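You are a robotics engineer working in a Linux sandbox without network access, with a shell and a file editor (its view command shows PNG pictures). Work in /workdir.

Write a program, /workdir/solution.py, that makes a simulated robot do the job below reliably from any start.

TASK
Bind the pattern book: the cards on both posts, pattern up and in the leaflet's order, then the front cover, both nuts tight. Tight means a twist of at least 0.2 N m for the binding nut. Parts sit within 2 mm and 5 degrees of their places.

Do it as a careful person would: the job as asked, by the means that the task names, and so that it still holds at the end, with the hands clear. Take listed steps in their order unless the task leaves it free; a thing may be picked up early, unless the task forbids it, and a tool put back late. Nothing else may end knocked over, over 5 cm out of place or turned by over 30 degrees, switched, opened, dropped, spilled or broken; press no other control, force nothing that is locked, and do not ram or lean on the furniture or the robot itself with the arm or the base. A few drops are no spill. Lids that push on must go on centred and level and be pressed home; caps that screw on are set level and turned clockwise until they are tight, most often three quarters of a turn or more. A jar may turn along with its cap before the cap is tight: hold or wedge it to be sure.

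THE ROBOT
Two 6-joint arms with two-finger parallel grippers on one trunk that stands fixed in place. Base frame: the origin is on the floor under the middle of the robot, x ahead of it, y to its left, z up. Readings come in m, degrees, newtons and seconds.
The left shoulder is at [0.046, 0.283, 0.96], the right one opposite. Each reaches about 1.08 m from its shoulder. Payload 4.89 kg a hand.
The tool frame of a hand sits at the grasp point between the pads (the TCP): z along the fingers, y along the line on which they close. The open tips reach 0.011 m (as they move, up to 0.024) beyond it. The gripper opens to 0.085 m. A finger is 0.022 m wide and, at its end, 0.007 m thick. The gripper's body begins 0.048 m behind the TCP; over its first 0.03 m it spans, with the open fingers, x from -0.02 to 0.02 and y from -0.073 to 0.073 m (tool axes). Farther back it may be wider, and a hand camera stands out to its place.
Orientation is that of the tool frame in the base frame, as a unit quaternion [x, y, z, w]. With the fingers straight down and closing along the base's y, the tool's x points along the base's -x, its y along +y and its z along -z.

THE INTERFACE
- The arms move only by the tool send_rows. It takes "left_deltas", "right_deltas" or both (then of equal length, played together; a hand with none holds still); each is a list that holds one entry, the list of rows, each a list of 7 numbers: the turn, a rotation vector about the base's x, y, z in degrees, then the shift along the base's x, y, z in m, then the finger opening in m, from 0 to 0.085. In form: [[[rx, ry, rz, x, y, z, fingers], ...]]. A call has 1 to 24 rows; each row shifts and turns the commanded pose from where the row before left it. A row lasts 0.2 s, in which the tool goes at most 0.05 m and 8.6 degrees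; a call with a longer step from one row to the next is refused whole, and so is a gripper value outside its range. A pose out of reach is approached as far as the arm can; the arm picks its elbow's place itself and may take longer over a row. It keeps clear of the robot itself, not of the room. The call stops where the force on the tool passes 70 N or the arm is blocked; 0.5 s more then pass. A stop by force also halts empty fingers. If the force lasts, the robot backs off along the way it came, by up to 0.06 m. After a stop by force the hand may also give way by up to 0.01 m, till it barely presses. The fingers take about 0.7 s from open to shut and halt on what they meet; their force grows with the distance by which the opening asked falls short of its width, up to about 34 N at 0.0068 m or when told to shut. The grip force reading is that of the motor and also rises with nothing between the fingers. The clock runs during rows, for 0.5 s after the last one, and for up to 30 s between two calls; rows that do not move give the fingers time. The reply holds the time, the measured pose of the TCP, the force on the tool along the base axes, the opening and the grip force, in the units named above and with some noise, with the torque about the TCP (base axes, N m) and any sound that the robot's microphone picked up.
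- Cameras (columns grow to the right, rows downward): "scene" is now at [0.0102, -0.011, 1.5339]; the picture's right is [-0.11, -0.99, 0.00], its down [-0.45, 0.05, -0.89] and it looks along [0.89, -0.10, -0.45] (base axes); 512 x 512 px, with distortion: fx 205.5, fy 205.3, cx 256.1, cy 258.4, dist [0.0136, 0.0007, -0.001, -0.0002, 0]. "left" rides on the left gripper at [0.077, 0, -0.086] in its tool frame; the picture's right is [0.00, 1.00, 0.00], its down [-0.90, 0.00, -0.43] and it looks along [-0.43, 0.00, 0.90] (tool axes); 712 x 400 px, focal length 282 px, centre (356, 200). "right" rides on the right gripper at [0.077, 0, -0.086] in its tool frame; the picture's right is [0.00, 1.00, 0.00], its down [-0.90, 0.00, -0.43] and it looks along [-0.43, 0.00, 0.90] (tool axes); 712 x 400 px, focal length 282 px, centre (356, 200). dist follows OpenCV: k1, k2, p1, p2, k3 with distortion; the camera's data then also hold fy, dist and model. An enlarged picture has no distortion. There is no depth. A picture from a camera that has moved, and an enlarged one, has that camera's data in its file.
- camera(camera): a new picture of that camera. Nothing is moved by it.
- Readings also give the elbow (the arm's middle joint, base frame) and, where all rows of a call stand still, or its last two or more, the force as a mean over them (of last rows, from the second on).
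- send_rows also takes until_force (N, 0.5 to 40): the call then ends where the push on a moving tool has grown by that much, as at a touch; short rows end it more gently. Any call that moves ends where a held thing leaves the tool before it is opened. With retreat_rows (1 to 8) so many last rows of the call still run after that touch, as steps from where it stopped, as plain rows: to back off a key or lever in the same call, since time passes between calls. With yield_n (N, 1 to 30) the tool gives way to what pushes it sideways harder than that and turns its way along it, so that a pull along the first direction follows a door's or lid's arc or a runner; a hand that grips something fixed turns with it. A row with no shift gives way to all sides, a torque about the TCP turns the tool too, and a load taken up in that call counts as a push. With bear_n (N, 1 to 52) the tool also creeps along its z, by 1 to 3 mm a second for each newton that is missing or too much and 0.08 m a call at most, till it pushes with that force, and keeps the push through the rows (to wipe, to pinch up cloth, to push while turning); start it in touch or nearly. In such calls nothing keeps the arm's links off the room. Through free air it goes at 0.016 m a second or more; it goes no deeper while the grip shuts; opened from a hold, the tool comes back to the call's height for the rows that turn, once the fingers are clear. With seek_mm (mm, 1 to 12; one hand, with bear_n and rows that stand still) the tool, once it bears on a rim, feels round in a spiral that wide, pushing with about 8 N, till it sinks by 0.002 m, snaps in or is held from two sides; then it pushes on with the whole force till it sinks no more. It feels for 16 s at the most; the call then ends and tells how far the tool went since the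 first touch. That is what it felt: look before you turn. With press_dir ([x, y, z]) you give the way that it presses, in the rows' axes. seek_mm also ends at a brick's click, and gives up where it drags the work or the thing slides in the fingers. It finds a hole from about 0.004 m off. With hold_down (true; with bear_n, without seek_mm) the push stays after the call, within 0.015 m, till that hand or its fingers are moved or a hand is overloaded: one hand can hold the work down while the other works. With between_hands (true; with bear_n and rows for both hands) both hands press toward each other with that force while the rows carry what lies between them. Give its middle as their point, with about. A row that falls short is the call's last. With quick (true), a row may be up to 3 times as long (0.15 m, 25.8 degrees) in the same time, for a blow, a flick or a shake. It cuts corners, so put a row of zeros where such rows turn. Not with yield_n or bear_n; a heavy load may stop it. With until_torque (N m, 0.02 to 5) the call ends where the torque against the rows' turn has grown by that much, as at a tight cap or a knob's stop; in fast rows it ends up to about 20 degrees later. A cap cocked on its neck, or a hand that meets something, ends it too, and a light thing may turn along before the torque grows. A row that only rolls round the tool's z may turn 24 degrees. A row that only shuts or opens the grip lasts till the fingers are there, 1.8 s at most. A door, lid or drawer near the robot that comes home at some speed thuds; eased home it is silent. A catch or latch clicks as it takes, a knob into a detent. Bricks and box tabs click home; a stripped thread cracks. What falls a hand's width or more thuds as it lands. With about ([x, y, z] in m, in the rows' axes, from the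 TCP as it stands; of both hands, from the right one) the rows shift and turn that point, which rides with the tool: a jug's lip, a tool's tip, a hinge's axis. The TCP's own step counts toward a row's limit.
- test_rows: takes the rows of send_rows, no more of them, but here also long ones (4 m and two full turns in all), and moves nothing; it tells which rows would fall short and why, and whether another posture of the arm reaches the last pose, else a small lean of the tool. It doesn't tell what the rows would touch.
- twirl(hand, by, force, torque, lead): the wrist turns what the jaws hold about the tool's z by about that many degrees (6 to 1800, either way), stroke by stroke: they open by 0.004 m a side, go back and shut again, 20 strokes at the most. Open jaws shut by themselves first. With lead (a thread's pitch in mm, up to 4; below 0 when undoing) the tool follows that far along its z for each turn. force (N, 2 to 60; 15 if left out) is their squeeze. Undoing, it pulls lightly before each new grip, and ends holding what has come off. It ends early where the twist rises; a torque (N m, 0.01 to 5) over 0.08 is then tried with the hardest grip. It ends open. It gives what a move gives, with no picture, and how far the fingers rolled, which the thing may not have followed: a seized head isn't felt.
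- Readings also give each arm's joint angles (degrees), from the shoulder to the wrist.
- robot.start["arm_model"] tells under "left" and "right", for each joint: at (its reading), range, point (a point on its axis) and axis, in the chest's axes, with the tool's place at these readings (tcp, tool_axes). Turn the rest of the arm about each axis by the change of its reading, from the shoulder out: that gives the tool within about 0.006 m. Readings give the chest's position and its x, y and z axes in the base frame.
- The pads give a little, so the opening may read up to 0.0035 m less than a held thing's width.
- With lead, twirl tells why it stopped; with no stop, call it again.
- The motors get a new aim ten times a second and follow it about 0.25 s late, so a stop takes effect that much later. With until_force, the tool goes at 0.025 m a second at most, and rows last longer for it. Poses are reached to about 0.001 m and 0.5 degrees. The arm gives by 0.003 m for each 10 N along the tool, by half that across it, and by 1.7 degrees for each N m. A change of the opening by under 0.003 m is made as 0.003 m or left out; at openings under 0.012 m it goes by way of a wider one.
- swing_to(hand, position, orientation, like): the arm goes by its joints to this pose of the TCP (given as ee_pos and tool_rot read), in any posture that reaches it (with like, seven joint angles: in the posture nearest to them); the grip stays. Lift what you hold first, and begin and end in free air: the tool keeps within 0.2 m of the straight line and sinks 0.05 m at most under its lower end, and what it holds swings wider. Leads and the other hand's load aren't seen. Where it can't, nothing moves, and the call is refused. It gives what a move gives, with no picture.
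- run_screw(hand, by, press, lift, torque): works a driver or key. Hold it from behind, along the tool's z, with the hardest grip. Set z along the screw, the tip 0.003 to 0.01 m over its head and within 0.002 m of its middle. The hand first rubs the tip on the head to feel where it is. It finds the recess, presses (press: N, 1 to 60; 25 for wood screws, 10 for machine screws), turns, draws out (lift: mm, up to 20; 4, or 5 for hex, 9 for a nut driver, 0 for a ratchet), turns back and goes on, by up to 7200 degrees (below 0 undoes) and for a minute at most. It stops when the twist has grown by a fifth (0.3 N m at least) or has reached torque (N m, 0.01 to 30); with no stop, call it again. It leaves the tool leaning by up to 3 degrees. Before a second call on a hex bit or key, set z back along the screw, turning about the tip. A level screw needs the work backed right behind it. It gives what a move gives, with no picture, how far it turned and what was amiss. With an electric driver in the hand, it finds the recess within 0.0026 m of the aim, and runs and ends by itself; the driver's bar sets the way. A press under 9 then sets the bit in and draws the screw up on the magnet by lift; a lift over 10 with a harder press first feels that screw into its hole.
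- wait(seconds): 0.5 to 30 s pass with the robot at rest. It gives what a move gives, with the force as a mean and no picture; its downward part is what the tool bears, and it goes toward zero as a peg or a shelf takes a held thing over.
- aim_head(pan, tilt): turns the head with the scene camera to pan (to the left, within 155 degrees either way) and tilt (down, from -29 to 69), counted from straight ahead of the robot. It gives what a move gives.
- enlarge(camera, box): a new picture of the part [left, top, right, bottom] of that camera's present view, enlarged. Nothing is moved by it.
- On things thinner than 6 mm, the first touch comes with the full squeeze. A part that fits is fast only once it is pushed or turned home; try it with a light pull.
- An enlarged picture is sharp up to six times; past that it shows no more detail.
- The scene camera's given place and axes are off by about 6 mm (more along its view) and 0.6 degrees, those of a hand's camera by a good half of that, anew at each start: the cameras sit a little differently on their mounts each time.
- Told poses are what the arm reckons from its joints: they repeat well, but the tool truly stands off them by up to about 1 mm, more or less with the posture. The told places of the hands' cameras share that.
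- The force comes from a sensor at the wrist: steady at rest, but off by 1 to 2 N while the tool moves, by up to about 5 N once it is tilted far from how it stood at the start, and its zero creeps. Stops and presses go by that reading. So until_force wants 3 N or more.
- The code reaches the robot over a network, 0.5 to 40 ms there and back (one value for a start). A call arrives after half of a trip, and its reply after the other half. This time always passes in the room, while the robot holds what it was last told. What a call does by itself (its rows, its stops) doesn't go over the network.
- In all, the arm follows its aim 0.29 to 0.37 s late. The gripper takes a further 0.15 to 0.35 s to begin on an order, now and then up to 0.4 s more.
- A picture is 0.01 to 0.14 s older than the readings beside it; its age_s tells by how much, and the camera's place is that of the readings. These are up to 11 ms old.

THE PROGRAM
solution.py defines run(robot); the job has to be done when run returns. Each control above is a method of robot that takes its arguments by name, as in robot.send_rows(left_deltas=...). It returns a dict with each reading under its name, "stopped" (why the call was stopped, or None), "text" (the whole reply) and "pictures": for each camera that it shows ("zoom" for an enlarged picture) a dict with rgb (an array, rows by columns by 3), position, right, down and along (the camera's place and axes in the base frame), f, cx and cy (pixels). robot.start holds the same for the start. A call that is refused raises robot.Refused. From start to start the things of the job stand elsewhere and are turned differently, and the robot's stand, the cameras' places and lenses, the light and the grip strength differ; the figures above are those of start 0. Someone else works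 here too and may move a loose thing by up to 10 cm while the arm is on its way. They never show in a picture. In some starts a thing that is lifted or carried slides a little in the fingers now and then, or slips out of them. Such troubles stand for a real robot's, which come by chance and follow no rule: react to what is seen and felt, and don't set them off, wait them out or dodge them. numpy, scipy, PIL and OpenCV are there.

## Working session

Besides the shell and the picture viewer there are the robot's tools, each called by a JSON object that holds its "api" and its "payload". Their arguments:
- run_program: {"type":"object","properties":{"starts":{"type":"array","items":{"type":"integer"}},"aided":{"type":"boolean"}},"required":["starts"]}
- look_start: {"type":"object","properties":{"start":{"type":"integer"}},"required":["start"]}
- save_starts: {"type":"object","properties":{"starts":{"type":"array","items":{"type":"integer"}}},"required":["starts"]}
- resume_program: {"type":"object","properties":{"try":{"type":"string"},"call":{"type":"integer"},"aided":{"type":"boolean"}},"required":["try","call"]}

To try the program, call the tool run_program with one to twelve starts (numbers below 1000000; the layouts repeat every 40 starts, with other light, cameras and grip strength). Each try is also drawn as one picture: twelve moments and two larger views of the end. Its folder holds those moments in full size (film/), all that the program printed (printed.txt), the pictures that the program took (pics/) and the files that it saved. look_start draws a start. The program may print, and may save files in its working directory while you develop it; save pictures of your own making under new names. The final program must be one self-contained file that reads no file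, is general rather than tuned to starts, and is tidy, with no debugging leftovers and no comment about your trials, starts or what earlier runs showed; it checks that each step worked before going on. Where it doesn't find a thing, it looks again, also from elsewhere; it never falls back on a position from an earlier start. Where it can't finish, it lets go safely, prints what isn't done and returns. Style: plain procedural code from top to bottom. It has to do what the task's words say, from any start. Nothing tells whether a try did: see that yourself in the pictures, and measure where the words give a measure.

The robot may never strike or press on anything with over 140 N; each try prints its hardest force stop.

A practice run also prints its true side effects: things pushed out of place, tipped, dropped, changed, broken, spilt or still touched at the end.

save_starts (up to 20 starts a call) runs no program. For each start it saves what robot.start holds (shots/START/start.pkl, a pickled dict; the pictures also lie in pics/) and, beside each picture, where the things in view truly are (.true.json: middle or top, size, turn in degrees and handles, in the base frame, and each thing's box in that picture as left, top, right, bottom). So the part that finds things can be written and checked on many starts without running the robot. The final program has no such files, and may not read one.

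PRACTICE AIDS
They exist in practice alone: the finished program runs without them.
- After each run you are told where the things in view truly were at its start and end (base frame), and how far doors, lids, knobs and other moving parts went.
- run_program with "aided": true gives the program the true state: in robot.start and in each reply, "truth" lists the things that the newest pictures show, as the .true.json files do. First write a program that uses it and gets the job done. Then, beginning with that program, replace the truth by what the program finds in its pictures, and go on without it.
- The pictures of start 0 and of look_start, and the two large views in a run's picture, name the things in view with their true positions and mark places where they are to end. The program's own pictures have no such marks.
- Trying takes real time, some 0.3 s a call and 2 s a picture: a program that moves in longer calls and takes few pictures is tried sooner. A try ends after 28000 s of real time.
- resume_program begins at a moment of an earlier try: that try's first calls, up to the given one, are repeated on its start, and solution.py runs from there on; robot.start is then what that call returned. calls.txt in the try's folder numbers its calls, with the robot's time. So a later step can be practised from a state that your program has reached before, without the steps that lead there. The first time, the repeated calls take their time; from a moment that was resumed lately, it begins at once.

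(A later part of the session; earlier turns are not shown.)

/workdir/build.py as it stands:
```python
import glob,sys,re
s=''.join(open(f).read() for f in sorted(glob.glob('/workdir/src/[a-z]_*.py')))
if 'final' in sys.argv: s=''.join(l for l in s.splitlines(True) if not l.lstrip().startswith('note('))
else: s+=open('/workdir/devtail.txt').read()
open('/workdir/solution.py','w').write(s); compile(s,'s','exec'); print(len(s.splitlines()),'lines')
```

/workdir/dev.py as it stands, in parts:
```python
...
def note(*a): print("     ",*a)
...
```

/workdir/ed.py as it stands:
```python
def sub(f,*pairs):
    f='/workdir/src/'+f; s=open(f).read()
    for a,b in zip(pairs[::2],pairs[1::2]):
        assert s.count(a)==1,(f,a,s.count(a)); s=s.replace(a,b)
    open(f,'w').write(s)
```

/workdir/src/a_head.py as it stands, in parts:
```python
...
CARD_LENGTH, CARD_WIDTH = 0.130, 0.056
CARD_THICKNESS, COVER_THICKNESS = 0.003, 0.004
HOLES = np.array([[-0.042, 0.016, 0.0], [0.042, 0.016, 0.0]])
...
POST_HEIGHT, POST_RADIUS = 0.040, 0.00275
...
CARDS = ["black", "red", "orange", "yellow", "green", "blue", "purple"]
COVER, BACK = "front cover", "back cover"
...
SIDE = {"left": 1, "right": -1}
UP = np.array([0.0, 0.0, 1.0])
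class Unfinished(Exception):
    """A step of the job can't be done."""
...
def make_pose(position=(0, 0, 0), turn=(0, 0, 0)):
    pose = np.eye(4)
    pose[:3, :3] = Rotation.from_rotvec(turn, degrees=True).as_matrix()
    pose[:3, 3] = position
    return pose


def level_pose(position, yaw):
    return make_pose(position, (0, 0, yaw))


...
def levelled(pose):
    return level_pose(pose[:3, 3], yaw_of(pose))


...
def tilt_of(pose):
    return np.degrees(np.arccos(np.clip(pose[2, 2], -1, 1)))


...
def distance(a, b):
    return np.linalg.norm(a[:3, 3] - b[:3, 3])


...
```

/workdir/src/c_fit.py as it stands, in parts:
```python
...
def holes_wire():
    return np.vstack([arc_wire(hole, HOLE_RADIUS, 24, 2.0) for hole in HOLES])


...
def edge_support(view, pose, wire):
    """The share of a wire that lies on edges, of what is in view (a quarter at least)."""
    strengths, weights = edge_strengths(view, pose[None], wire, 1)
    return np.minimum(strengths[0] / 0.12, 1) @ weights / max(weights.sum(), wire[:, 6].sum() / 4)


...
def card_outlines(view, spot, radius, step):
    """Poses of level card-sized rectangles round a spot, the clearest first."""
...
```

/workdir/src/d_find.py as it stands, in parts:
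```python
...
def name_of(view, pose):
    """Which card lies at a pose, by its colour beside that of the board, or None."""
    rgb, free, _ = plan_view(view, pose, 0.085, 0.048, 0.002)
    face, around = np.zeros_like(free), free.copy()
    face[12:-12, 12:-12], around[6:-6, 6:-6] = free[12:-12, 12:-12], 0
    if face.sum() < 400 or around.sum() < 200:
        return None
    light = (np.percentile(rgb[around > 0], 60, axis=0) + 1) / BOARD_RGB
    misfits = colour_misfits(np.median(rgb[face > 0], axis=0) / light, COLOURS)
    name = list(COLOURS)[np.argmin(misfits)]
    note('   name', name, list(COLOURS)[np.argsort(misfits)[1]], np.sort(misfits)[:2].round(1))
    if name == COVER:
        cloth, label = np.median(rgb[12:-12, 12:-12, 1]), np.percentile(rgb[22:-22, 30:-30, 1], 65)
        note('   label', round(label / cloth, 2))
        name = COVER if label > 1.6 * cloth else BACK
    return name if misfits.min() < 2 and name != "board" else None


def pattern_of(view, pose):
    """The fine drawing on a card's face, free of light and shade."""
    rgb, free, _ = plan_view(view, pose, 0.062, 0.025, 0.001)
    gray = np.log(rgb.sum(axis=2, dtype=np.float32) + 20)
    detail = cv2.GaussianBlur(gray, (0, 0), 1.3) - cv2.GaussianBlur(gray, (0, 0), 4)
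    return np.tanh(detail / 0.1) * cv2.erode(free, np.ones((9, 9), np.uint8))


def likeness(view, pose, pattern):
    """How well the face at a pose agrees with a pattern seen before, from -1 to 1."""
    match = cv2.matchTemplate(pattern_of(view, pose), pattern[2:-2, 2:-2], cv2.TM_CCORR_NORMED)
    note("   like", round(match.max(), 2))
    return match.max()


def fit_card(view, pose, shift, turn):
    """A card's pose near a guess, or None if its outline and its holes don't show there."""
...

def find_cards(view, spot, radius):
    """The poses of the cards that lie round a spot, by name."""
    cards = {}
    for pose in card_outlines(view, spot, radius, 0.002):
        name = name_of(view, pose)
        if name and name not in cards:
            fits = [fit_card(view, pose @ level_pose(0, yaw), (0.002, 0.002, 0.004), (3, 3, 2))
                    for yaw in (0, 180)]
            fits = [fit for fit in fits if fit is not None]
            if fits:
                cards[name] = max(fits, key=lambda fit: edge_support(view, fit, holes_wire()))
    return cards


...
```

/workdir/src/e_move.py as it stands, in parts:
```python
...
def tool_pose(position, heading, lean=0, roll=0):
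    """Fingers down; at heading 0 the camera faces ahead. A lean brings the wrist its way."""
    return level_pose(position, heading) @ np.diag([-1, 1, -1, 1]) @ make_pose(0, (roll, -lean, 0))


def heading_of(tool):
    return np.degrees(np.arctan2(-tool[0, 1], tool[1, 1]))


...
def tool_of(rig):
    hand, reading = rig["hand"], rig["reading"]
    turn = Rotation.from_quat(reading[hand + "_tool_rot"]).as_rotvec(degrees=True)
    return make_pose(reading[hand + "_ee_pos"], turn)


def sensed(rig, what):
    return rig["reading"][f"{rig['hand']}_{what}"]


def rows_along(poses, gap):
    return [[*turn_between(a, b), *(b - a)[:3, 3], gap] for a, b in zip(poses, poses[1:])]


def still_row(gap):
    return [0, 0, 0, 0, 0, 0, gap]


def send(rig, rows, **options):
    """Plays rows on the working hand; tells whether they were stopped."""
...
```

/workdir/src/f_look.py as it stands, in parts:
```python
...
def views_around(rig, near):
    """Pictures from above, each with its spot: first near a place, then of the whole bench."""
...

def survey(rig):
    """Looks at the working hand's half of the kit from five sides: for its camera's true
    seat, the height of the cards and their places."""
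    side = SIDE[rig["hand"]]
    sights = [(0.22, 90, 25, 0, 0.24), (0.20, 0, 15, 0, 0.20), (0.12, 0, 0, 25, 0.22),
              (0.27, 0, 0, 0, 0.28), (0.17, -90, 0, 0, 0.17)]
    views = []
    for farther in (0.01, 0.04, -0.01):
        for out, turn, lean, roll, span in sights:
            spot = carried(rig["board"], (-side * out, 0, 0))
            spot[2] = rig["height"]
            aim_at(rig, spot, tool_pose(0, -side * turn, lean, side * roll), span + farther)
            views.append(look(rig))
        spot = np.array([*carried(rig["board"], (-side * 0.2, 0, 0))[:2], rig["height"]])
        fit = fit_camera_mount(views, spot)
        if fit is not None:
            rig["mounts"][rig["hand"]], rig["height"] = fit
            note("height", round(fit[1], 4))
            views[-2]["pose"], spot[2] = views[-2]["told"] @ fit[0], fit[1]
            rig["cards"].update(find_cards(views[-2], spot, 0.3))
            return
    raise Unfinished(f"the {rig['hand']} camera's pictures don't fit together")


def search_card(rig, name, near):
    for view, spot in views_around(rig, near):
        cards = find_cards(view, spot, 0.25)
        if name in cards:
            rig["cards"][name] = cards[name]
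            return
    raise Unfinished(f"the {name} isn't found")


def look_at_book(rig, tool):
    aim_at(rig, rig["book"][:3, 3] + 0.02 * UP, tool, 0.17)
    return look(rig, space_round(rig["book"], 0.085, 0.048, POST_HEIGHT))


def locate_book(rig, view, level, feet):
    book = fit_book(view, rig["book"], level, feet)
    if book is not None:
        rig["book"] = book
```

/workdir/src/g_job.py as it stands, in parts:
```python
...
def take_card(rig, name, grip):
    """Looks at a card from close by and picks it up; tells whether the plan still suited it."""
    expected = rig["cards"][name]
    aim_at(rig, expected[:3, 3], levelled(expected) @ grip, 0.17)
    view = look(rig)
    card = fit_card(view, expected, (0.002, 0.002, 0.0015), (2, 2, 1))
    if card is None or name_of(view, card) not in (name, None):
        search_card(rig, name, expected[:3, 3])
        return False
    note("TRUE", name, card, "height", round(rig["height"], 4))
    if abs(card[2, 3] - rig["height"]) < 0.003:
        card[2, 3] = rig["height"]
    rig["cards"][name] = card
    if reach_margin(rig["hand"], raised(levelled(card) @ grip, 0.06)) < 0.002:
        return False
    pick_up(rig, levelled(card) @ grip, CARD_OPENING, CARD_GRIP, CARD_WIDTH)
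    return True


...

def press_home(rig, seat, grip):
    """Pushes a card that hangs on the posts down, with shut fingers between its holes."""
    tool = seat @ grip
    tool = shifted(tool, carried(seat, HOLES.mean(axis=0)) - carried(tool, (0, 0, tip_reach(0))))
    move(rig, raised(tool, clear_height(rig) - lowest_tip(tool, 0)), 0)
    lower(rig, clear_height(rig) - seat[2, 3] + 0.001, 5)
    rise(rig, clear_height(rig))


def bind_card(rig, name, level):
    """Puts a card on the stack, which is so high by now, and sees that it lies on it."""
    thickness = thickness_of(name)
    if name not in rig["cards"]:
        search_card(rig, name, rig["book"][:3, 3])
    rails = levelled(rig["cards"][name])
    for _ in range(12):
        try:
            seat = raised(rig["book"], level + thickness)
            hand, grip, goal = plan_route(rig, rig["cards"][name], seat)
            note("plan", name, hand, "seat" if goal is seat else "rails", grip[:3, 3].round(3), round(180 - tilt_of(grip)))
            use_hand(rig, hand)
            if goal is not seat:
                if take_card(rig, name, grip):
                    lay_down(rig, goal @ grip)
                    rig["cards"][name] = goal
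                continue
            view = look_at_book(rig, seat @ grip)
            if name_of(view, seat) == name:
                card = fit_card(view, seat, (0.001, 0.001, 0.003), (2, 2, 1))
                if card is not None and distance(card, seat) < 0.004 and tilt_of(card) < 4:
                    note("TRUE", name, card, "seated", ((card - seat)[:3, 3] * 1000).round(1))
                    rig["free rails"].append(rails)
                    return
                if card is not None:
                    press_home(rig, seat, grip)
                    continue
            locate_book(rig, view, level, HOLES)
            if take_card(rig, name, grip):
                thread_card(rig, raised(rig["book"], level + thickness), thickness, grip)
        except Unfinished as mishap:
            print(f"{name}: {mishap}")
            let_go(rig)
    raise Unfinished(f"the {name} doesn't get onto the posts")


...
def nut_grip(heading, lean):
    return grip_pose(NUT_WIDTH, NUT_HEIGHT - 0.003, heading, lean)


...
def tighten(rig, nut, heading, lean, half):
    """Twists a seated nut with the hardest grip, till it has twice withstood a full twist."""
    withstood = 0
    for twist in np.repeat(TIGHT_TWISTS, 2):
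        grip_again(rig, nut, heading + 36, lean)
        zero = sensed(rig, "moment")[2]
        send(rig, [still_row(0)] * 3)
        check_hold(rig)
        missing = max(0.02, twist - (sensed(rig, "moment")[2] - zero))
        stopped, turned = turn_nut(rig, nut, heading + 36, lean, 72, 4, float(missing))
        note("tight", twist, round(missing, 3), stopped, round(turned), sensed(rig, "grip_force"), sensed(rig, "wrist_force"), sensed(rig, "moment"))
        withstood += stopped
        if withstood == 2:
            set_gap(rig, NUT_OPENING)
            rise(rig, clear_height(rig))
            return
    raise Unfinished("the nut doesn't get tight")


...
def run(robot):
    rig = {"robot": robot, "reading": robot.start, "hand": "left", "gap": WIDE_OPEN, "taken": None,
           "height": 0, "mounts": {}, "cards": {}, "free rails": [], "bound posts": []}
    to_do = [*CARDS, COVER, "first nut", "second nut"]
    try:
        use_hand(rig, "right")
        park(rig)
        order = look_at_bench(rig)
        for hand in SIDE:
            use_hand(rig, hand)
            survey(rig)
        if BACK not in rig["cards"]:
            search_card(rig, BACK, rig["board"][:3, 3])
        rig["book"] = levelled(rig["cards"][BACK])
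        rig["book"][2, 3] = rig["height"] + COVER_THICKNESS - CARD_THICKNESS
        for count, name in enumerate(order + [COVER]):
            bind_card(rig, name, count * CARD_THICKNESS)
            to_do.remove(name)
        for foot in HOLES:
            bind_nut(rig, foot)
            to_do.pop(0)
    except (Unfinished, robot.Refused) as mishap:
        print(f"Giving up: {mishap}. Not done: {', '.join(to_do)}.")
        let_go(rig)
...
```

```bash
cd /workdir && ls runs | tail -8; ls runs/014_start61; grep -n 'tight\|stroke True\|over seat' runs/014_start61/log.txt runs/014_start59/log.txt runs/013_start41/log.txt | cut -c1-200; tail -32 runs/014_start61/calls.txt | cut -c1-220; cat runs/014_start61/printed.txt | tail -30
```

```text
011_start16
011_start19
011_start21
011_start35
012_start41
013_start41
014_start59
014_start61
calls.txt
film
film.png
log.txt
pics
printed.txt
solution.py
runs/014_start61/log.txt:211: 203  304.6 TRUE binding bindin err [-1.1  0.3  0.3] yaw 138.0 tilt 0.0/0 over seat [-0.2 -1.   6.3]
runs/014_start61/log.txt:233: 308  512.8 stroke True 81 0.805 0.0254 [0.0, 1.4, 1.0] [-0.03, 0.02, -0.07]
runs/014_start61/log.txt:234: 312  522.4 tight 0.3 0.28 True 44 40.6 [0.2, 0.2, -0.3] [0.02, 0.02, -0.1]
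runs/014_start61/log.txt:235: 316  528.1 tight 0.3 0.3 True 5 40.4 [-1.4, 0.2, -0.4] [-0.04, 0.07, -0.29]
runs/014_start61/log.txt:238: 321  532.4 TRUE binding bindin err [-1.   0.6  0.7] yaw 110.0 tilt 0.0/0 over seat [-0.1 -0.7  0.6]
runs/014_start61/log.txt:260: 344  569.1 TRUE binding bindin err [-0.2  1.   0.3] yaw 160.0 tilt 0.0/0 over seat [-0.2 -0.   5.3]
runs/014_start61/log.txt:282: 457  771.9 stroke True 77 0.8054 0.0261 [-0.2, -1.4, 1.5] [0.15, -0.14, -0.06]
runs/014_start61/log.txt:283: 461  779.8 tight 0.3 0.29 True 20 40.1 [-0.5, -0.4, -0.4] [0.11, -0.07, -0.06]
runs/014_start61/log.txt:284: 465  785.2 tight 0.3 0.31 True 9 40.7 [1.3, 0.7, -0.3] [0.04, -0.07, -0.25]
runs/014_start61/log.txt:287: 470  789.2 TRUE binding bindin err [0.3 0.9 0.7] yaw 115.0 tilt 0.0/0 over seat [-0.7 -0.1 -0.3]
runs/014_start61/log.txt:288: 471  793.3 PRINT The book is bound: black, purple, blue, green, yellow, orange, red, front cover, both nuts tight.
runs/014_start59/log.txt:235: 226  326.9 TRUE binding bindin err [-0.  -0.7 -1. ] yaw 151.0 tilt 0.0/0 over seat [ 0.3 -0.3  6.1]
runs/014_start59/log.txt:246: 279  459.0 stroke True 151 0.8038 0.0252 [-1.8, 0.7, 1.1] [-0.05, -0.13, -0.13]
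runs/014_start59/log.txt:247: 283  466.9 tight 0.3 0.29 True 20 37.3 [-1.6, 0.2, 1.3] [-0.01, -0.12, -0.16]
runs/014_start59/log.txt:248: 287  471.8 tight 0.3 0.29 True 3 36.6 [-1.4, 1.2, 0.5] [0.04, -0.11, -0.16]
runs/014_start59/log.txt:251: 292  476.2 TRUE binding bindin err [ 0.7 -0.1 -0.6] yaw 78.0 tilt 0.0/0 over seat [-0.1 -0.7  0.4]
runs/014_start59/log.txt:279: 321  516.6 TRUE binding bindin err [ 0.5 -0.4 -1.3] yaw 72.0 tilt 0.0/0 over seat [0.2 0.5 5.5]
runs/014_start59/log.txt:290: 378  656.9 stroke True 150 0.8037 0.0255 [-1.4, -1.5, 1.0] [0.03, -0.16, -0.07]
runs/014_start59/log.txt:291: 382  665.5 tight 0.3 0.3 True 32 36.3 [0.0, 0.3, 0.8] [-0.03, -0.17, -0.12]
runs/014_start59/log.txt:292: 386  670.8 tight 0.3 0.31 True 5 36.9 [0.4, 0.3, 0.6] [0.03, -0.05, -0.27]
runs/014_start59/log.txt:295: 391  674.8 TRUE binding bindin err [ 0.6  0.1 -0.9] yaw 2.0 tilt 0.0/0 over seat [-0.6 -0.1 -0.1]
runs/014_start59/log.txt:296: 392  678.4 PRINT The book is bound: black, purple, blue, green, yellow, orange, red, front cover, both nuts tight.
runs/013_start41/log.txt:233: 219  320.9 TRUE binding bindin err [ 2.   1.1 -4.9] yaw -169.0 tilt 0.0/0 over seat [ 2.8  1.2 -0.4]
runs/013_start41/log.txt:245: 289  476.0 stroke True 53 0.806 0.0256 [-0.8, -0.7, 0.3] [-0.03, -0.18, -0.06]
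runs/013_start41/log.txt:246: 293  483.5 tight 0.3 0.29 True 31 30.9 [-2.3, 0.3, 1.3] [0.06, -0.13, -0.18] stopped in row 9 (left hand): the torque grew by the amount asked; the commanded pose is now 
runs/013_start41/log.txt:247: 297  489.1 tight 0.3 0.33 True 7 31.3 [0.4, -1.2, 1.4] [0.14, 0.04, -0.12] stopped in row 3 (left hand): the torque grew by the amount asked; the commanded pose is now th
runs/013_start41/log.txt:250: 302  493.2 TRUE binding bindin err [ 1.3  0.6 -3.3] yaw -144.0 tilt 0.0/0 over seat [ 2.1  1.7 -4.8]
runs/013_start41/log.txt:377: 374  555.0 PRINT Giving up: a nut doesn't get tight on its post. Not done: second nut.
440 739.2 s send_rows
441 740.4 s send_rows
442 743.5 s send_rows
443 745.6 s send_rows
444 747.5 s send_rows
445 748.6 s send_rows
446 750.5 s send_rows
447 753.5 s send_rows
448 754.8 s send_rows
449 756.7 s send_rows
450 757.8 s send_rows
451 759.6 s send_rows
452 762.9 s send_rows
453 764.2 s send_rows
454 766.1 s send_rows
455 767.1 s send_rows
456 769.0 s send_rows
457 771.9 s send_rows
458 773.1 s send_rows
459 774.8 s send_rows
460 776.7 s send_rows
461 779.8 s send_rows
462 781.1 s send_rows
463 782.1 s send_rows
464 783.8 s send_rows
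465 785.2 s send_rows
466 786.2 s send_rows
467 787.5 s send_rows
468 789.2 s send_rows
469 789.3 s enlarge
470 789.4 s enlarge
471 793.3 s send_rows
The book is bound: black, purple, blue, green, yellow, orange, red, front cover, both nuts tight.
time 793.3
```

```bash
cd /workdir && cp -r src src_bak1 && cat > e1.py <<'EOF'
from ed import sub
sub('d_find.py',
'name = COVER if label > 1.6 * cloth else BACK','name = COVER if label > 2.1 * cloth else BACK',
'''def likeness(view, pose, pattern):
    """How well the face at a pose agrees with a pattern seen before, from -1 to 1."""
    match = cv2.matchTemplate(pattern_of(view, pose), pattern[2:-2, 2:-2], cv2.TM_CCORR_NORMED)
    note("   like", round(match.max(), 2))
    return match.max()
''','''def shows_pattern(view, pose, pattern):
    """Whether the face at a pose agrees with a pattern seen before."""
    match = cv2.matchTemplate(pattern_of(view, pose), pattern[2:-2, 2:-2], cv2.TM_CCORR_NORMED)
    note("like", round(match.max(), 2))
    return match.max() > 0.55
''',
'''def find_cards(view, spot, radius):
    """The poses of the cards that lie round a spot, by name."""
    cards = {}
    for pose in card_outlines(view, spot, radius, 0.002):
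        name = name_of(view, pose)
        if name and name not in cards:
            fits = [fit_card(view, pose @ level_pose(0, yaw), (0.002, 0.002, 0.004), (3, 3, 2))
                    for yaw in (0, 180)]
            fits = [fit for fit in fits if fit is not None]
            if fits:
                cards[name] = max(fits, key=lambda fit: edge_support(view, fit, holes_wire()))
    return cards
''','''def find_cards(view, spot, radius, names):
    """The poses of those cards with these names that lie round a spot, by name."""
    cards = {}
    for pose in card_outlines(view, spot, radius, 0.002):
        name = name_of(view, pose)
        if name in names and name not in cards:
            fits = [fit_card(view, pose @ level_pose(0, yaw), (0.002, 0.002, 0.004), (3, 3, 2))
                    for yaw in (0, 180)]
            fits = [fit for fit in fits if fit is not None]
            if fits:
                cards[name] = max(fits, key=lambda fit: edge_support(view, fit, holes_wire()))
    return cards
''')
sub('f_look.py',
'''            rig["cards"].update(find_cards(views[-2], spot, 0.3))
''','''            remember_cards(rig, views[-2], find_cards(views[-2], spot, 0.3, CARDS + [COVER]))
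''',
'''def survey(rig):''','''def remember_cards(rig, view, cards):
    for name, card in cards.items():
        rig["cards"][name], rig["patterns"][name] = card, pattern_of(view, card)


def survey(rig):''',
'''        cards = find_cards(view, spot, 0.25)
        if name in cards:
            rig["cards"][name] = cards[name]
            return
    raise Unfinished(f"the {name} isn't found")
''','''        cards = find_cards(view, spot, 0.25, [name])
        if cards:
            remember_cards(rig, view, cards)
            return
    raise Unfinished(f"the {name} isn't found")


def search_book(rig):
    """Finds the back cover, and makes sure of it by its posts."""
    for view, spot in views_around(rig, rig["board"][:3, 3]):
        for back in find_cards(view, spot, 0.15, [BACK]).values():
            rig["book"] = levelled(back)
            rig["book"][2, 3] = rig["height"] + COVER_THICKNESS - CARD_THICKNESS
            view = look_at_book(rig, tool_pose(0, -SIDE[rig["hand"]] * 90))
            if locate_book(rig, view, 0, HOLES):
                return
    raise Unfinished("the back cover with the posts isn't found")
''',
'''    if book is not None:
        rig["book"] = book''','''    if book is not None:
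        rig["book"] = book
    return book is not None''')
sub('g_job.py',
'''    if card is None or name_of(view, card) not in (name, None):''','''    if card is None or not shows_pattern(view, card, rig["patterns"][name]):''',
'''def press_home(''','''def card_on_posts(rig, view, name, seat):
    """The card's pose if it lies on the stack or hangs above it on the posts, or None."""
    hinge = make_pose(HOLES.mean(axis=0))
    for lift in np.arange(0, rig["book"][2, 3] + POST_HEIGHT - seat[2, 3], 0.006):
        sag = min(18, np.degrees(lift / (HOLES[0, 1] + CARD_WIDTH / 2)))
        guess = seat @ hinge @ make_pose(lift * UP, (sag, 0, 0)) @ np.linalg.inv(hinge)
        card = fit_card(view, guess, (0.001, 0.001, 0.003), (2 + sag / 4, 2, 1))
        if card is not None and shows_pattern(view, card, rig["patterns"][name]):
            return card
    return None


def press_home(''',
'''    rails = levelled(rig["cards"][name])
''','''    rails, brought = levelled(rig["cards"][name]), False
''',
'''            if name_of(view, seat) == name:
                card = fit_card(view, seat, (0.001, 0.001, 0.003), (2, 2, 1))
                if card is not None and distance(card, seat) < 0.004 and tilt_of(card) < 4:
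                    note("TRUE", name, card, "seated", ((card - seat)[:3, 3] * 1000).round(1))
                    rig["free rails"].append(rails)
                    return
                if card is not None:
                    press_home(rig, seat, grip)
                    continue
            locate_book(rig, view, level, HOLES)
            if take_card(rig, name, grip):
''','''            card = card_on_posts(rig, view, name, seat) if brought else None
            if card is not None:
                note("TRUE", name, card, "seated", ((card - seat)[:3, 3] * 1000).round(1))
                if distance(card, seat) < 0.004 and tilt_of(card) < 4:
                    rig["free rails"].append(rails)
                    return
                press_home(rig, seat, grip)
                continue
            locate_book(rig, view, level, HOLES)
            if take_card(rig, name, grip):
                brought = True
''',
'''        withstood += stopped
''','''        if stopped:
            turn_on = [nut @ nut_grip(heading + 36 - turned - turn, lean) for turn in (0, 4, 8)]
            send(rig, rows_along(turn_on, 0) + [still_row(0)] * 3)
            note("tight held", round(sensed(rig, "moment")[2] - zero, 3), "zero", zero, "turned", round(heading + 36 - heading_of(tool_of(rig))), sensed(rig, "wrist_force"), sensed(rig, "moment"))
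        withstood += stopped
''',
'''           "height": 0, "mounts": {}, "cards": {}, "free rails": [], "bound posts": []}''',
'''           "height": 0, "mounts": {}, "cards": {}, "patterns": {}, "free rails": [],
           "bound posts": []}''',
'''        if BACK not in rig["cards"]:
            search_card(rig, BACK, rig["board"][:3, 3])
        rig["book"] = levelled(rig["cards"][BACK])
        rig["book"][2, 3] = rig["height"] + COVER_THICKNESS - CARD_THICKNESS
''','''        search_book(rig)
''')
EOF
python3 e1.py && python3 build.py
```

```text
1270 lines
```

{"api": "run_program", "payload": {"starts": [42,43,44,46,47,48,49,50,53,54,55,57], "aided": true}}

```text
start 42: the program ran to its end; ended at 662 s after 389 calls; force stops 0; side effects: none; picture: runs/015_start42/film.png
truly, at the start (base frame, m): black pattern card middle [0.731, 0.015, 0.762], turned -90.0 degrees; purple pattern card middle [0.831, 0.505, 0.762], turned -90.0 degrees; blue pattern card middle [0.831, -0.145, 0.762], turned -90.0 degrees; green pattern card middle [0.731, 0.345, 0.762], turned -90.0 degrees; yellow pattern card middle [0.831, 0.015, 0.762], turned -90.0 degrees; orange pattern card middle [0.731, 0.505, 0.762], turned -90.0 degrees; red pattern card middle [0.831, 0.345, 0.762], turned -90.0 degrees; front cover middle [0.731, -0.145, 0.763], turned -90.0 degrees; binding nut middle [0.715, 0.221, 0.76], turned -105.0 degrees; binding nut middle [0.706, 0.14, 0.76], turned -90.0 degrees; back cover middle [0.801, 0.18, 0.783], turned -90.0 degrees; kit board middle [0.781, 0.18, 0.752], turned -90.0 degrees
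truly, at the end (base frame, m): black pattern card middle [0.801, 0.18, 0.766], turned -91.0 degrees; purple pattern card middle [0.801, 0.18, 0.769], turned -91.0 degrees; blue pattern card middle [0.801, 0.18, 0.772], turned -91.0 degrees; green pattern card middle [0.801, 0.181, 0.775], turned -90.0 degrees; yellow pattern card middle [0.801, 0.181, 0.778], turned -90.0 degrees; orange pattern card middle [0.8, 0.18, 0.781], turned -90.0 degrees; red pattern card middle [0.8, 0.181, 0.784], turned -90.0 degrees; front cover middle [0.801, 0.181, 0.788], turned -90.0 degrees; binding nut middle [0.817, 0.138, 0.797], turned -140.0 degrees; binding nut middle [0.817, 0.222, 0.797], turned -123.0 degrees
The book is bound: black, purple, blue, green, yellow, orange, red, front cover, both nuts tight.
time 661.8

start 43: the program ran to its end; ended at 864 s after 463 calls; force stops 0; side effects: none; picture: runs/015_start43/film.png
truly, at the start (base frame, m): black pattern card middle [0.831, -0.085, 0.762], turned -90.0 degrees; purple pattern card middle [0.931, 0.405, 0.762], turned -90.0 degrees; blue pattern card middle [0.931, -0.245, 0.762], turned -90.0 degrees; green pattern card middle [0.831, 0.245, 0.762], turned -90.0 degrees; yellow pattern card middle [0.931, -0.085, 0.762], turned -90.0 degrees; orange pattern card middle [0.831, 0.405, 0.762], turned -90.0 degrees; red pattern card middle [0.931, 0.245, 0.762], turned -90.0 degrees; front cover middle [0.831, -0.245, 0.763], turned -90.0 degrees; binding nut middle [0.812, 0.133, 0.76], turned -117.0 degrees; binding nut middle [0.823, 0.032, 0.76], turned -13.0 degrees
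truly, at the end (base frame, m): black pattern card middle [0.901, 0.081, 0.766], turned -91.0 degrees; purple pattern card middle [0.901, 0.081, 0.769], turned -91.0 degrees; blue pattern card middle [0.901, 0.081, 0.772], turned -91.0 degrees; green pattern card middle [0.901, 0.081, 0.775], turned -91.0 degrees; yellow pattern card middle [0.901, 0.081, 0.778], turned -91.0 degrees; orange pattern card middle [0.901, 0.081, 0.781], turned -91.0 degrees; red pattern card middle [0.901, 0.081, 0.784], turned -90.0 degrees; front cover middle [0.901, 0.081, 0.788], turned -91.0 degrees; binding nut middle [0.917, 0.038, 0.797], turned -146.0 degrees; binding nut middle [0.917, 0.122, 0.797], turned -41.0 degrees
The book is bound: black, purple, blue, green, yellow, orange, red, front cover, both nuts tight.
time 863.7

start 44: the program ran to its end; ended at 641 s after 361 calls; force stops 0; side effects: none; picture: runs/015_start44/film.png
truly, at the start (base frame, m): black pattern card middle [0.731, -0.035, 0.762], turned -90.0 degrees; purple pattern card middle [0.831, 0.455, 0.762], turned -90.0 degrees; blue pattern card middle [0.831, -0.195, 0.762], turned -90.0 degrees; green pattern card middle [0.731, 0.295, 0.762], turned -90.0 degrees; yellow pattern card middle [0.831, -0.035, 0.762], turned -90.0 degrees; orange pattern card middle [0.731, 0.455, 0.762], turned -90.0 degrees; red pattern card middle [0.831, 0.295, 0.762], turned -90.0 degrees; front cover middle [0.731, -0.195, 0.763], turned -90.0 degrees; binding nut middle [0.706, 0.17, 0.76], turned -90.0 degrees; binding nut middle [0.716, 0.097, 0.76], turned -73.0 degrees; back cover middle [0.801, 0.13, 0.783], turned -90.0 degrees; kit board middle [0.781, 0.13, 0.752],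 turned -90.0 degrees
truly, at the end (base frame, m): black pattern card middle [0.801, 0.13, 0.766], turned -91.0 degrees; purple pattern card middle [0.801, 0.13, 0.769], turned -91.0 degrees; blue pattern card middle [0.8, 0.13, 0.772], turned -90.0 degrees; green pattern card middle [0.8, 0.13, 0.775], turned -91.0 degrees; yellow pattern card middle [0.8, 0.13, 0.778], turned -90.0 degrees; orange pattern card middle [0.8, 0.131, 0.781], turned -91.0 degrees; red pattern card middle [0.8, 0.131, 0.784], turned -91.0 degrees; front cover middle [0.8, 0.131, 0.788], turned -91.0 degrees; binding nut middle [0.816, 0.088, 0.797], turned -124.0 degrees; binding nut middle [0.817, 0.172, 0.797], turned -96.0 degrees
The book is bound: black, purple, blue, green, yellow, orange, red, front cover, both nuts tight.
time 641.1

start 46: the program ran to its end; ended at 682 s after 369 calls; force stops 0; side effects: none; picture: runs/015_start46/film.png
truly, at the start (base frame, m): black pattern card middle [0.731, -0.135, 0.762], turned -90.0 degrees; purple pattern card middle [0.831, 0.355, 0.762], turned -90.0 degrees; blue pattern card middle [0.831, -0.295, 0.762], turned -90.0 degrees; green pattern card middle [0.731, 0.195, 0.762], turned -90.0 degrees; yellow pattern card middle [0.831, -0.135, 0.762], turned -90.0 degrees; orange pattern card middle [0.731, 0.355, 0.762], turned -90.0 degrees; red pattern card middle [0.831, 0.195, 0.762], turned -90.0 degrees; front cover middle [0.731, -0.295, 0.763], turned -90.0 degrees; binding nut middle [0.698, 0.047, 0.76], turned 17.0 degrees; binding nut middle [0.703, -0.03, 0.76], turned -105.0 degrees; back cover middle [0.801, 0.03, 0.783], turned -90.0 degrees; kit board middle [0.781, 0.03, 0.752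], turned -90.0 degrees
truly, at the end (base frame, m): black pattern card middle [0.801, 0.03, 0.766], turned -91.0 degrees; purple pattern card middle [0.801, 0.03, 0.769], turned -90.0 degrees; blue pattern card middle [0.801, 0.03, 0.772], turned -91.0 degrees; green pattern card middle [0.801, 0.031, 0.775], turned -91.0 degrees; yellow pattern card middle [0.801, 0.029, 0.778], turned -90.0 degrees; orange pattern card middle [0.801, 0.03, 0.781], turned -91.0 degrees; red pattern card middle [0.801, 0.03, 0.784], turned -91.0 degrees; front cover middle [0.801, 0.03, 0.788], turned -90.0 degrees; binding nut middle [0.817, -0.012, 0.797], turned -19.0 degrees; binding nut middle [0.817, 0.072, 0.797], turned -136.0 degrees
The book is bound: black, purple, blue, green, yellow, orange, red, front cover, both nuts tight.
time 682.3

start 47: the program ran to its end; ended at 724 s after 383 calls; force stops 0; side effects: none; picture: runs/015_start47/film.png
truly, at the start (base frame, m): black pattern card middle [0.781, -0.135, 0.762], turned -90.0 degrees; purple pattern card middle [0.881, 0.355, 0.762], turned -90.0 degrees; blue pattern card middle [0.881, -0.295, 0.762], turned -90.0 degrees; green pattern card middle [0.781, 0.195, 0.762], turned -90.0 degrees; yellow pattern card middle [0.881, -0.135, 0.762], turned -90.0 degrees; orange pattern card middle [0.781, 0.355, 0.762], turned -90.0 degrees; red pattern card middle [0.881, 0.195, 0.762], turned -90.0 degrees; front cover middle [0.781, -0.295, 0.763], turned -90.0 degrees; binding nut middle [0.756, 0.07, 0.76], turned -90.0 degrees; binding nut middle [0.756, -0.01, 0.76], turned -90.0 degrees; kit board middle [0.831, 0.03, 0.752], turned -90.0 degrees; back cover middle [0.851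, 0.03, 0.783], turned -90.0 degrees
truly, at the end (base frame, m): black pattern card middle [0.851, 0.03, 0.766], turned -90.0 degrees; purple pattern card middle [0.851, 0.029, 0.769], turned -90.0 degrees; blue pattern card middle [0.851, 0.03, 0.772], turned -90.0 degrees; green pattern card middle [0.851, 0.03, 0.775], turned -90.0 degrees; yellow pattern card middle [0.851, 0.03, 0.778], turned -90.0 degrees; orange pattern card middle [0.851, 0.03, 0.781], turned -90.0 degrees; red pattern card middle [0.851, 0.029, 0.784], turned -90.0 degrees; front cover middle [0.851, 0.03, 0.788], turned -91.0 degrees; binding nut middle [0.867, -0.012, 0.797], turned -117.0 degrees; binding nut middle [0.867, 0.072, 0.797], turned -115.0 degrees
The book is bound: black, purple, blue, green, yellow, orange, red, front cover, both nuts tight.
time 724.3

start 48: the program ran to its end; ended at 803 s after 482 calls; force stops 0; side effects: none; picture: runs/015_start48/film.png
truly, at the start (base frame, m): black pattern card middle [0.831, -0.085, 0.762], turned -90.0 degrees; purple pattern card middle [0.931, 0.405, 0.762], turned -90.0 degrees; blue pattern card middle [0.931, -0.245, 0.762], turned -90.0 degrees; green pattern card middle [0.831, 0.245, 0.762], turned -90.0 degrees; yellow pattern card middle [0.931, -0.085, 0.762], turned -90.0 degrees; orange pattern card middle [0.831, 0.405, 0.762], turned -90.0 degrees; red pattern card middle [0.931, 0.245, 0.762], turned -90.0 degrees; front cover middle [0.831, -0.245, 0.763], turned -90.0 degrees; binding nut middle [0.806, 0.12, 0.76], turned -90.0 degrees; binding nut middle [0.823, 0.032, 0.76], turned -151.0 degrees
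truly, at the end (base frame, m): black pattern card middle [0.901, 0.08, 0.766], turned -91.0 degrees; purple pattern card middle [0.901, 0.08, 0.769], turned -91.0 degrees; blue pattern card middle [0.901, 0.08, 0.772], turned -91.0 degrees; green pattern card middle [0.901, 0.08, 0.775], turned -91.0 degrees; yellow pattern card middle [0.901, 0.081, 0.778], turned -91.0 degrees; orange pattern card middle [0.901, 0.08, 0.781], turned -91.0 degrees; red pattern card middle [0.901, 0.08, 0.784], turned -91.0 degrees; front cover middle [0.901, 0.08, 0.788], turned -91.0 degrees; binding nut middle [0.917, 0.038, 0.797], turned -128.0 degrees; binding nut middle [0.917, 0.122, 0.797], turned 174.0 degrees
nut: the nut doesn't go onto its post
The book is bound: black, purple, blue, green, yellow, orange, red, front cover, both nuts tight.
time 802.5

start 49: the program ran to its end; ended at 637 s after 361 calls; force stops 0; side effects: none; picture: runs/015_start49/film.png
truly, at the start (base frame, m): black pattern card middle [0.731, 0.015, 0.762], turned -90.0 degrees; purple pattern card middle [0.831, 0.505, 0.762], turned -90.0 degrees; blue pattern card middle [0.831, -0.145, 0.762], turned -90.0 degrees; green pattern card middle [0.731, 0.345, 0.762], turned -90.0 degrees; yellow pattern card middle [0.831, 0.015, 0.762], turned -90.0 degrees; orange pattern card middle [0.731, 0.505, 0.762], turned -90.0 degrees; red pattern card middle [0.831, 0.345, 0.762], turned -90.0 degrees; front cover middle [0.731, -0.145, 0.763], turned -90.0 degrees; binding nut middle [0.706, 0.22, 0.76], turned -90.0 degrees; binding nut middle [0.694, 0.129, 0.76], turned 76.0 degrees; back cover middle [0.801, 0.18, 0.783], turned -90.0 degrees; kit board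 middle [0.781, 0.18, 0.752], turned -90.0 degrees
truly, at the end (base frame, m): black pattern card middle [0.801, 0.179, 0.766], turned -91.0 degrees; purple pattern card middle [0.801, 0.179, 0.769], turned -91.0 degrees; blue pattern card middle [0.801, 0.18, 0.772], turned -91.0 degrees; green pattern card middle [0.801, 0.18, 0.775], turned -90.0 degrees; yellow pattern card middle [0.801, 0.179, 0.778], turned -91.0 degrees; orange pattern card middle [0.801, 0.18, 0.781], turned -91.0 degrees; red pattern card middle [0.801, 0.18, 0.784], turned -91.0 degrees; front cover middle [0.801, 0.18, 0.788], turned -91.0 degrees; binding nut middle [0.817, 0.137, 0.797], turned -127.0 degrees; binding nut middle [0.817, 0.221, 0.797], turned 51.0 degrees
The book is bound: black, purple, blue, green, yellow, orange, red, front cover, both nuts tight.
time 637.3

start 50: the program ran to its end; ended at 650 s after 359 calls; force stops 0; side effects: none; picture: runs/015_start50/film.png
truly, at the start (base frame, m): black pattern card middle [0.731, 0.015, 0.762], turned -90.0 degrees; purple pattern card middle [0.831, 0.505, 0.762], turned -90.0 degrees; blue pattern card middle [0.831, -0.145, 0.762], turned -90.0 degrees; green pattern card middle [0.731, 0.345, 0.762], turned -90.0 degrees; yellow pattern card middle [0.831, 0.015, 0.762], turned -90.0 degrees; orange pattern card middle [0.731, 0.505, 0.762], turned -90.0 degrees; red pattern card middle [0.831, 0.345, 0.762], turned -90.0 degrees; front cover middle [0.731, -0.145, 0.763], turned -90.0 degrees; binding nut middle [0.706, 0.22, 0.76], turned -90.0 degrees; binding nut middle [0.706, 0.14, 0.76], turned -90.0 degrees; back cover middle [0.801, 0.18, 0.783], turned -90.0 degrees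; kit board middle [0.781, 0.18, 0.752], turned -90.0 degrees
truly, at the end (base frame, m): black pattern card middle [0.8, 0.18, 0.766], turned -90.0 degrees; purple pattern card middle [0.801, 0.18, 0.769], turned -90.0 degrees; blue pattern card middle [0.801, 0.18, 0.772], turned -90.0 degrees; green pattern card middle [0.801, 0.179, 0.775], turned -91.0 degrees; yellow pattern card middle [0.801, 0.18, 0.778], turned -91.0 degrees; red pattern card middle [0.8, 0.18, 0.784], turned -91.0 degrees; front cover middle [0.801, 0.18, 0.788], turned -90.0 degrees; binding nut middle [0.817, 0.137, 0.797], turned -124.0 degrees; binding nut middle [0.817, 0.221, 0.797], turned -120.0 degrees
The book is bound: black, purple, blue, green, yellow, orange, red, front cover, both nuts tight.
time 649.8

start 53: the program ran to its end; ended at 706 s after 380 calls; force stops 0; side effects: none; picture: runs/015_start53/film.png
truly, at the start (base frame, m): black pattern card middle [0.781, -0.135, 0.762], turned -90.0 degrees; purple pattern card middle [0.881, 0.355, 0.762], turned -90.0 degrees; blue pattern card middle [0.881, -0.295, 0.762], turned -90.0 degrees; green pattern card middle [0.781, 0.195, 0.762], turned -90.0 degrees; yellow pattern card middle [0.881, -0.135, 0.762], turned -90.0 degrees; orange pattern card middle [0.781, 0.355, 0.762], turned -90.0 degrees; red pattern card middle [0.881, 0.195, 0.762], turned -90.0 degrees; front cover middle [0.781, -0.295, 0.763], turned -90.0 degrees; binding nut middle [0.741, 0.055, 0.76], turned -13.0 degrees; binding nut middle [0.756, -0.01, 0.76], turned -90.0 degrees; back cover middle [0.851, 0.03, 0.783], turned -90.0 degrees; kit board middle [0.831, 0.03, 0.752], turned -90.0 degrees
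truly, at the end (base frame, m): black pattern card middle [0.852, 0.03, 0.766], turned -90.0 degrees; purple pattern card middle [0.851, 0.03, 0.769], turned -90.0 degrees; blue pattern card middle [0.851, 0.029, 0.772], turned -90.0 degrees; green pattern card middle [0.852, 0.029, 0.775], turned -90.0 degrees; yellow pattern card middle [0.852, 0.029, 0.778], turned -90.0 degrees; orange pattern card middle [0.851, 0.03, 0.781], turned -90.0 degrees; red pattern card middle [0.852, 0.03, 0.784], turned -90.0 degrees; front cover middle [0.852, 0.03, 0.788], turned -90.0 degrees; binding nut middle [0.867, -0.012, 0.797], turned -49.0 degrees; binding nut middle [0.868, 0.072, 0.797], turned -128.0 degrees
The book is bound: black, purple, blue, green, yellow, orange, red, front cover, both nuts tight.
time 705.5

start 54: the program ran to its end; ended at 806 s after 457 calls; force stops 0; side effects: none; picture: runs/015_start54/film.png
truly, at the start (base frame, m): black pattern card middle [0.831, -0.135, 0.762], turned -90.0 degrees; purple pattern card middle [0.931, 0.355, 0.762], turned -90.0 degrees; blue pattern card middle [0.931, -0.295, 0.762], turned -90.0 degrees; green pattern card middle [0.831, 0.195, 0.762], turned -90.0 degrees; yellow pattern card middle [0.931, -0.135, 0.762], turned -90.0 degrees; orange pattern card middle [0.831, 0.355, 0.762], turned -90.0 degrees; red pattern card middle [0.931, 0.195, 0.762], turned -90.0 degrees; front cover middle [0.831, -0.295, 0.763], turned -90.0 degrees; binding nut middle [0.806, 0.07, 0.76], turned -90.0 degrees; binding nut middle [0.802, -0.029, 0.76], turned 7.0 degrees; kit board middle [0.881, 0.03, 0.752], turned -90.0 degrees; back cover middle [0.901, 0.03, 0.783], turned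 -90.0 degrees
truly, at the end (base frame, m): black pattern card middle [0.901, 0.031, 0.766], turned -91.0 degrees; purple pattern card middle [0.901, 0.031, 0.769], turned -91.0 degrees; blue pattern card middle [0.902, 0.031, 0.772], turned -91.0 degrees; green pattern card middle [0.901, 0.03, 0.775], turned -91.0 degrees; yellow pattern card middle [0.901, 0.031, 0.778], turned -91.0 degrees; orange pattern card middle [0.901, 0.031, 0.781], turned -91.0 degrees; red pattern card middle [0.901, 0.031, 0.784], turned -91.0 degrees; front cover middle [0.901, 0.03, 0.788], turned -91.0 degrees; binding nut middle [0.917, -0.012, 0.797], turned -125.0 degrees; binding nut middle [0.917, 0.072, 0.797], turned -25.0 degrees
The book is bound: black, purple, blue, green, yellow, orange, red, front cover, both nuts tight.
time 805.7

start 55: the program ran to its end; ended at 344 s after 204 calls; force stops 0; side effects: none; picture: runs/015_start55/film.png
truly, at the start (base frame, m): black pattern card middle [0.831, -0.035, 0.762], turned -90.0 degrees; purple pattern card middle [0.931, 0.455, 0.762], turned -90.0 degrees; blue pattern card middle [0.931, -0.195, 0.762], turned -90.0 degrees; green pattern card middle [0.831, 0.295, 0.762], turned -90.0 degrees; yellow pattern card middle [0.931, -0.035, 0.762], turned -90.0 degrees; orange pattern card middle [0.831, 0.455, 0.762], turned -90.0 degrees; red pattern card middle [0.931, 0.295, 0.762], turned -90.0 degrees; front cover middle [0.831, -0.195, 0.763], turned -90.0 degrees; binding nut middle [0.806, 0.17, 0.76], turned -90.0 degrees; binding nut middle [0.814, 0.1, 0.76], turned 89.0 degrees
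truly, at the end (base frame, m): black pattern card middle [0.901, 0.131, 0.766], turned -90.0 degrees; purple pattern card middle [0.901, 0.13, 0.769], turned -90.0 degrees; blue pattern card middle [0.901, 0.131, 0.772], turned -91.0 degrees; green pattern card middle [0.901, 0.13, 0.775], turned -90.0 degrees; yellow pattern card middle [0.901, 0.13, 0.778], turned -90.0 degrees; orange pattern card middle [0.831, 0.455, 0.762], turned -90.0 degrees; red pattern card middle [0.931, 0.295, 0.762], turned -90.0 degrees; front cover middle [0.831, -0.195, 0.763], turned -90.0 degrees; binding nut middle [0.806, 0.17, 0.76], turned -90.0 degrees; binding nut middle [0.814, 0.1, 0.76], turned 89.0 degrees
Giving up: the orange isn't found. Not done: red, orange, front cover, first nut, second nut.
time 344.3

start 57: the program ran to its end; ended at 681 s after 366 calls; force stops 0; side effects: none; picture: runs/015_start57/film.png
truly, at the start (base frame, m): black pattern card middle [0.731, -0.085, 0.762], turned -90.0 degrees; purple pattern card middle [0.831, 0.405, 0.762], turned -90.0 degrees; blue pattern card middle [0.831, -0.245, 0.762], turned -90.0 degrees; green pattern card middle [0.731, 0.245, 0.762], turned -90.0 degrees; yellow pattern card middle [0.831, -0.085, 0.762], turned -90.0 degrees; orange pattern card middle [0.731, 0.405, 0.762], turned -90.0 degrees; red pattern card middle [0.831, 0.245, 0.762], turned -90.0 degrees; front cover middle [0.731, -0.245, 0.763], turned -90.0 degrees; binding nut middle [0.706, 0.12, 0.76], turned -90.0 degrees; binding nut middle [0.706, 0.04, 0.76], turned -90.0 degrees; back cover middle [0.801, 0.08, 0.783], turned -90.0 degrees; kit board middle [0.781, 0.08, 0.752], turned -90.0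 degrees
truly, at the end (base frame, m): black pattern card middle [0.801, 0.08, 0.766], turned -91.0 degrees; purple pattern card middle [0.801, 0.081, 0.769], turned -91.0 degrees; blue pattern card middle [0.801, 0.08, 0.772], turned -90.0 degrees; green pattern card middle [0.801, 0.08, 0.775], turned -91.0 degrees; yellow pattern card middle [0.8, 0.08, 0.778], turned -91.0 degrees; orange pattern card middle [0.8, 0.081, 0.781], turned -91.0 degrees; red pattern card middle [0.801, 0.081, 0.784], turned -91.0 degrees; front cover middle [0.8, 0.08, 0.788], turned -91.0 degrees; binding nut middle [0.817, 0.038, 0.797], turned -130.0 degrees; binding nut middle [0.817, 0.122, 0.797], turned -125.0 degrees
The book is bound: black, purple, blue, green, yellow, orange, red, front cover, both nuts tight.
time 680.7
```

```bash
cd /workdir; grep -h 'tight held' runs/015_*/log.txt | awk '{printf "%s/%s ", $5, $9} NR%4==0{print ""}'; echo; grep -c 'like' runs/015_*/log.txt | head -3; grep -h ' like' runs/015_*/log.txt | awk '{print $4}' | sort -n | awk '{a[NR]=$1} END{print a[1],a[2],a[3],a[4],a[5],a[6],a[7],a[8],a[int(NR/2)],NR}'; grep -n 'name\|leaflet\|mount\|height' runs/015_start55/log.txt | cut -c1-120 | grep -v 'board\b.*\[' | head -70
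```

```text
0.2/33 0.26/11 0.23/24 0.15/9 
0.13/51 0.14/53 0.12/33 0.12/32 
0.21/36 0.29/13 0.18/29 0.22/9 
0.23/38 0.31/16 0.24/36 0.3/12 
0.17/58 0.14/33 0.21/48 0.18/23 
0.19/34 0.26/11 0.22/30 0.27/8 
0.23/49 0.07/10 0.25/34 0.31/11 
0.22/34 0.22/12 0.2/36 0.2/11 
0.25/33 0.38/9 0.26/33 0.29/10 
0.19/27 0.26/27 0.2/26 0.24/26 
0.29/29 0.32/9 0.26/28 0.35/8 

runs/015_start42/log.txt:16
runs/015_start43/log.txt:19
runs/015_start44/log.txt:16
0.69 0.72 0.74 0.75 0.76 0.76 0.77 0.77 0.89 194
1:   4    5.0 leaflet 1.07 [4.5, 5.2]
2:  15   20.8 mount [ 2.7   3.18  4.44 -0.05 -0.3  -0.28 29.05] 591 722 0.48
3:  15   20.8 height 0.7634
4:  15   20.8    name purple black [0.9 4.4]
7:  15   20.8    name red orange [0.3 2.7]
10:  15   20.8    name red front cover [0.4 2.6]
11:  15   20.8    name front cover red [2.2 2.4]
13:  15   20.8    name front cover black [2.1 2.7]
22:  15   20.8    name yellow orange [1.8 2.4]
25:  26   41.5 mount [ 1.69  4.6   0.58 -0.55 -0.16  0.01  2.24] 602 716 0.38
26:  26   41.5 height 0.7656
27:  26   41.5    name blue purple [0.4 4.4]
30:  26   41.5    name yellow orange [0.2 2.5]
33:  26   41.5    name black front cover [0.1 2.9]
45:  26   41.5    name black front cover [1.1 2. ]
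46:  26   41.5    name black front cover [0.9 2.6]
47:  26   41.5    name orange yellow [0.8 2.2]
51:  26   41.5    name blue black [1.6 4. ]
68:  35   60.5 TRUE black black  err [-0.4  0.7  1.4] yaw 0.6 tilt 2.3/0 height 0.7656
82:  54   87.4 TRUE purple purple err [-0.3  1.  -0.6] yaw 0.0 tilt 0.5/0 height 0.7656
95:  71  116.4 TRUE blue blue p err [ 1.1 -0.5  1.7] yaw -0.1 tilt 0.3/0 height 0.7656
101:  86  143.2 TRUE blue blue p err [-0.4  0.6  0.4] yaw -0.1 tilt 1.1/0 height 0.7656
111: 102  167.2    name red orange [0.4 2.7]
112: 102  167.2    name green black [1.  4.8]
115: 102  167.2    name yellow orange [0.6 2.5]
116: 102  167.2    name blue purple [0.8 4.3]
117: 102  167.2    name yellow orange [0.5 2.3]
118: 102  167.2    name red orange [0.1 2.6]
119: 102  167.2    name blue black [2.2 3.9]
127: 102  167.2    name black blue [2.9 3. ]
138: 106  173.9 TRUE green green  err [-0.3  1.2 -0.1] yaw 0.3 tilt 1.0/0 height 0.7656
151: 124  202.9 TRUE yellow yellow err [ 1.3 -1.1  2.3] yaw 0.0 tilt 0.2/0 height 0.7656
157: 139  229.4 TRUE yellow yellow err [ 0.5  0.8 -0. ] yaw 0.1 tilt 0.9/0 height 0.7656
167: 157  255.2    name red orange [0.3 2.8]
169: 157  255.2    name yellow orange [1.  1.9]
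170: 157  255.2    name red orange [0.2 2.7]
171: 157  255.2    name yellow orange [0.7 2. ]
177: 159  259.7    name yellow orange [0.7 2. ]
196: 161  266.3    name red orange [0.4 2.7]
198: 161  266.3    name yellow orange [1.  1.9]
199: 161  266.3    name yellow orange [0.7 2. ]
200: 161  266.3    name red orange [0.2 2.7]
205: 163  268.4    name red orange [2.8 3.2]
206: 163  268.4    name yellow orange [0.2 2.5]
208: 163  268.4    name red orange [2.9 3.3]
210: 163  268.4    name red orange [2.8 3.1]
213: 165  270.6    name red orange [0.2 2.8]
214: 165  270.6    name red front cover [0.3 2.7]
215: 165  270.6    name yellow orange [0.7 1.9]
221: 167  272.9    name red front cover [0.3 2.7]
222: 167  272.9    name red front cover [0.5 2.5]
224: 167  272.9    name red front cover [1.4 1.8]
228: 173  285.1    name red orange [2.7 3.1]
231: 173  285.1    name red front cover [0.5 2.5]
235: 175  287.4    name red front cover [0.3 2.7]
236: 175  287.4    name red front cover [0.5 2.5]
239: 175  287.4    name yellow orange [0.3 2.4]
240: 175  287.4    name red front cover [1.2 1.8]
241: 178  293.5    name orange red [2.5 2.6]
244: 178  293.5    name red orange [2.5 2.8]
245: 178  293.5    name red orange [2.3 2.5]
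246: 178  293.5    name red front cover [1.7 2. ]
248: 183  302.6    name yellow orange [0.6 2.1]
267: 185  307.0    name yellow orange [0.2 2.5]
269: 185  307.0    name red front cover [0.8 2.6]
270: 185  307.0    name red front cover [2.1 3.4]
271: 185  307.0    name red orange [1.1 3.3]
272: 185  307.0    name green black [1.7 4.6]
275: 187  309.3    name yellow orange [0.8 2. ]
280: 187  309.3    name yellow orange [0.7 2.1]
```

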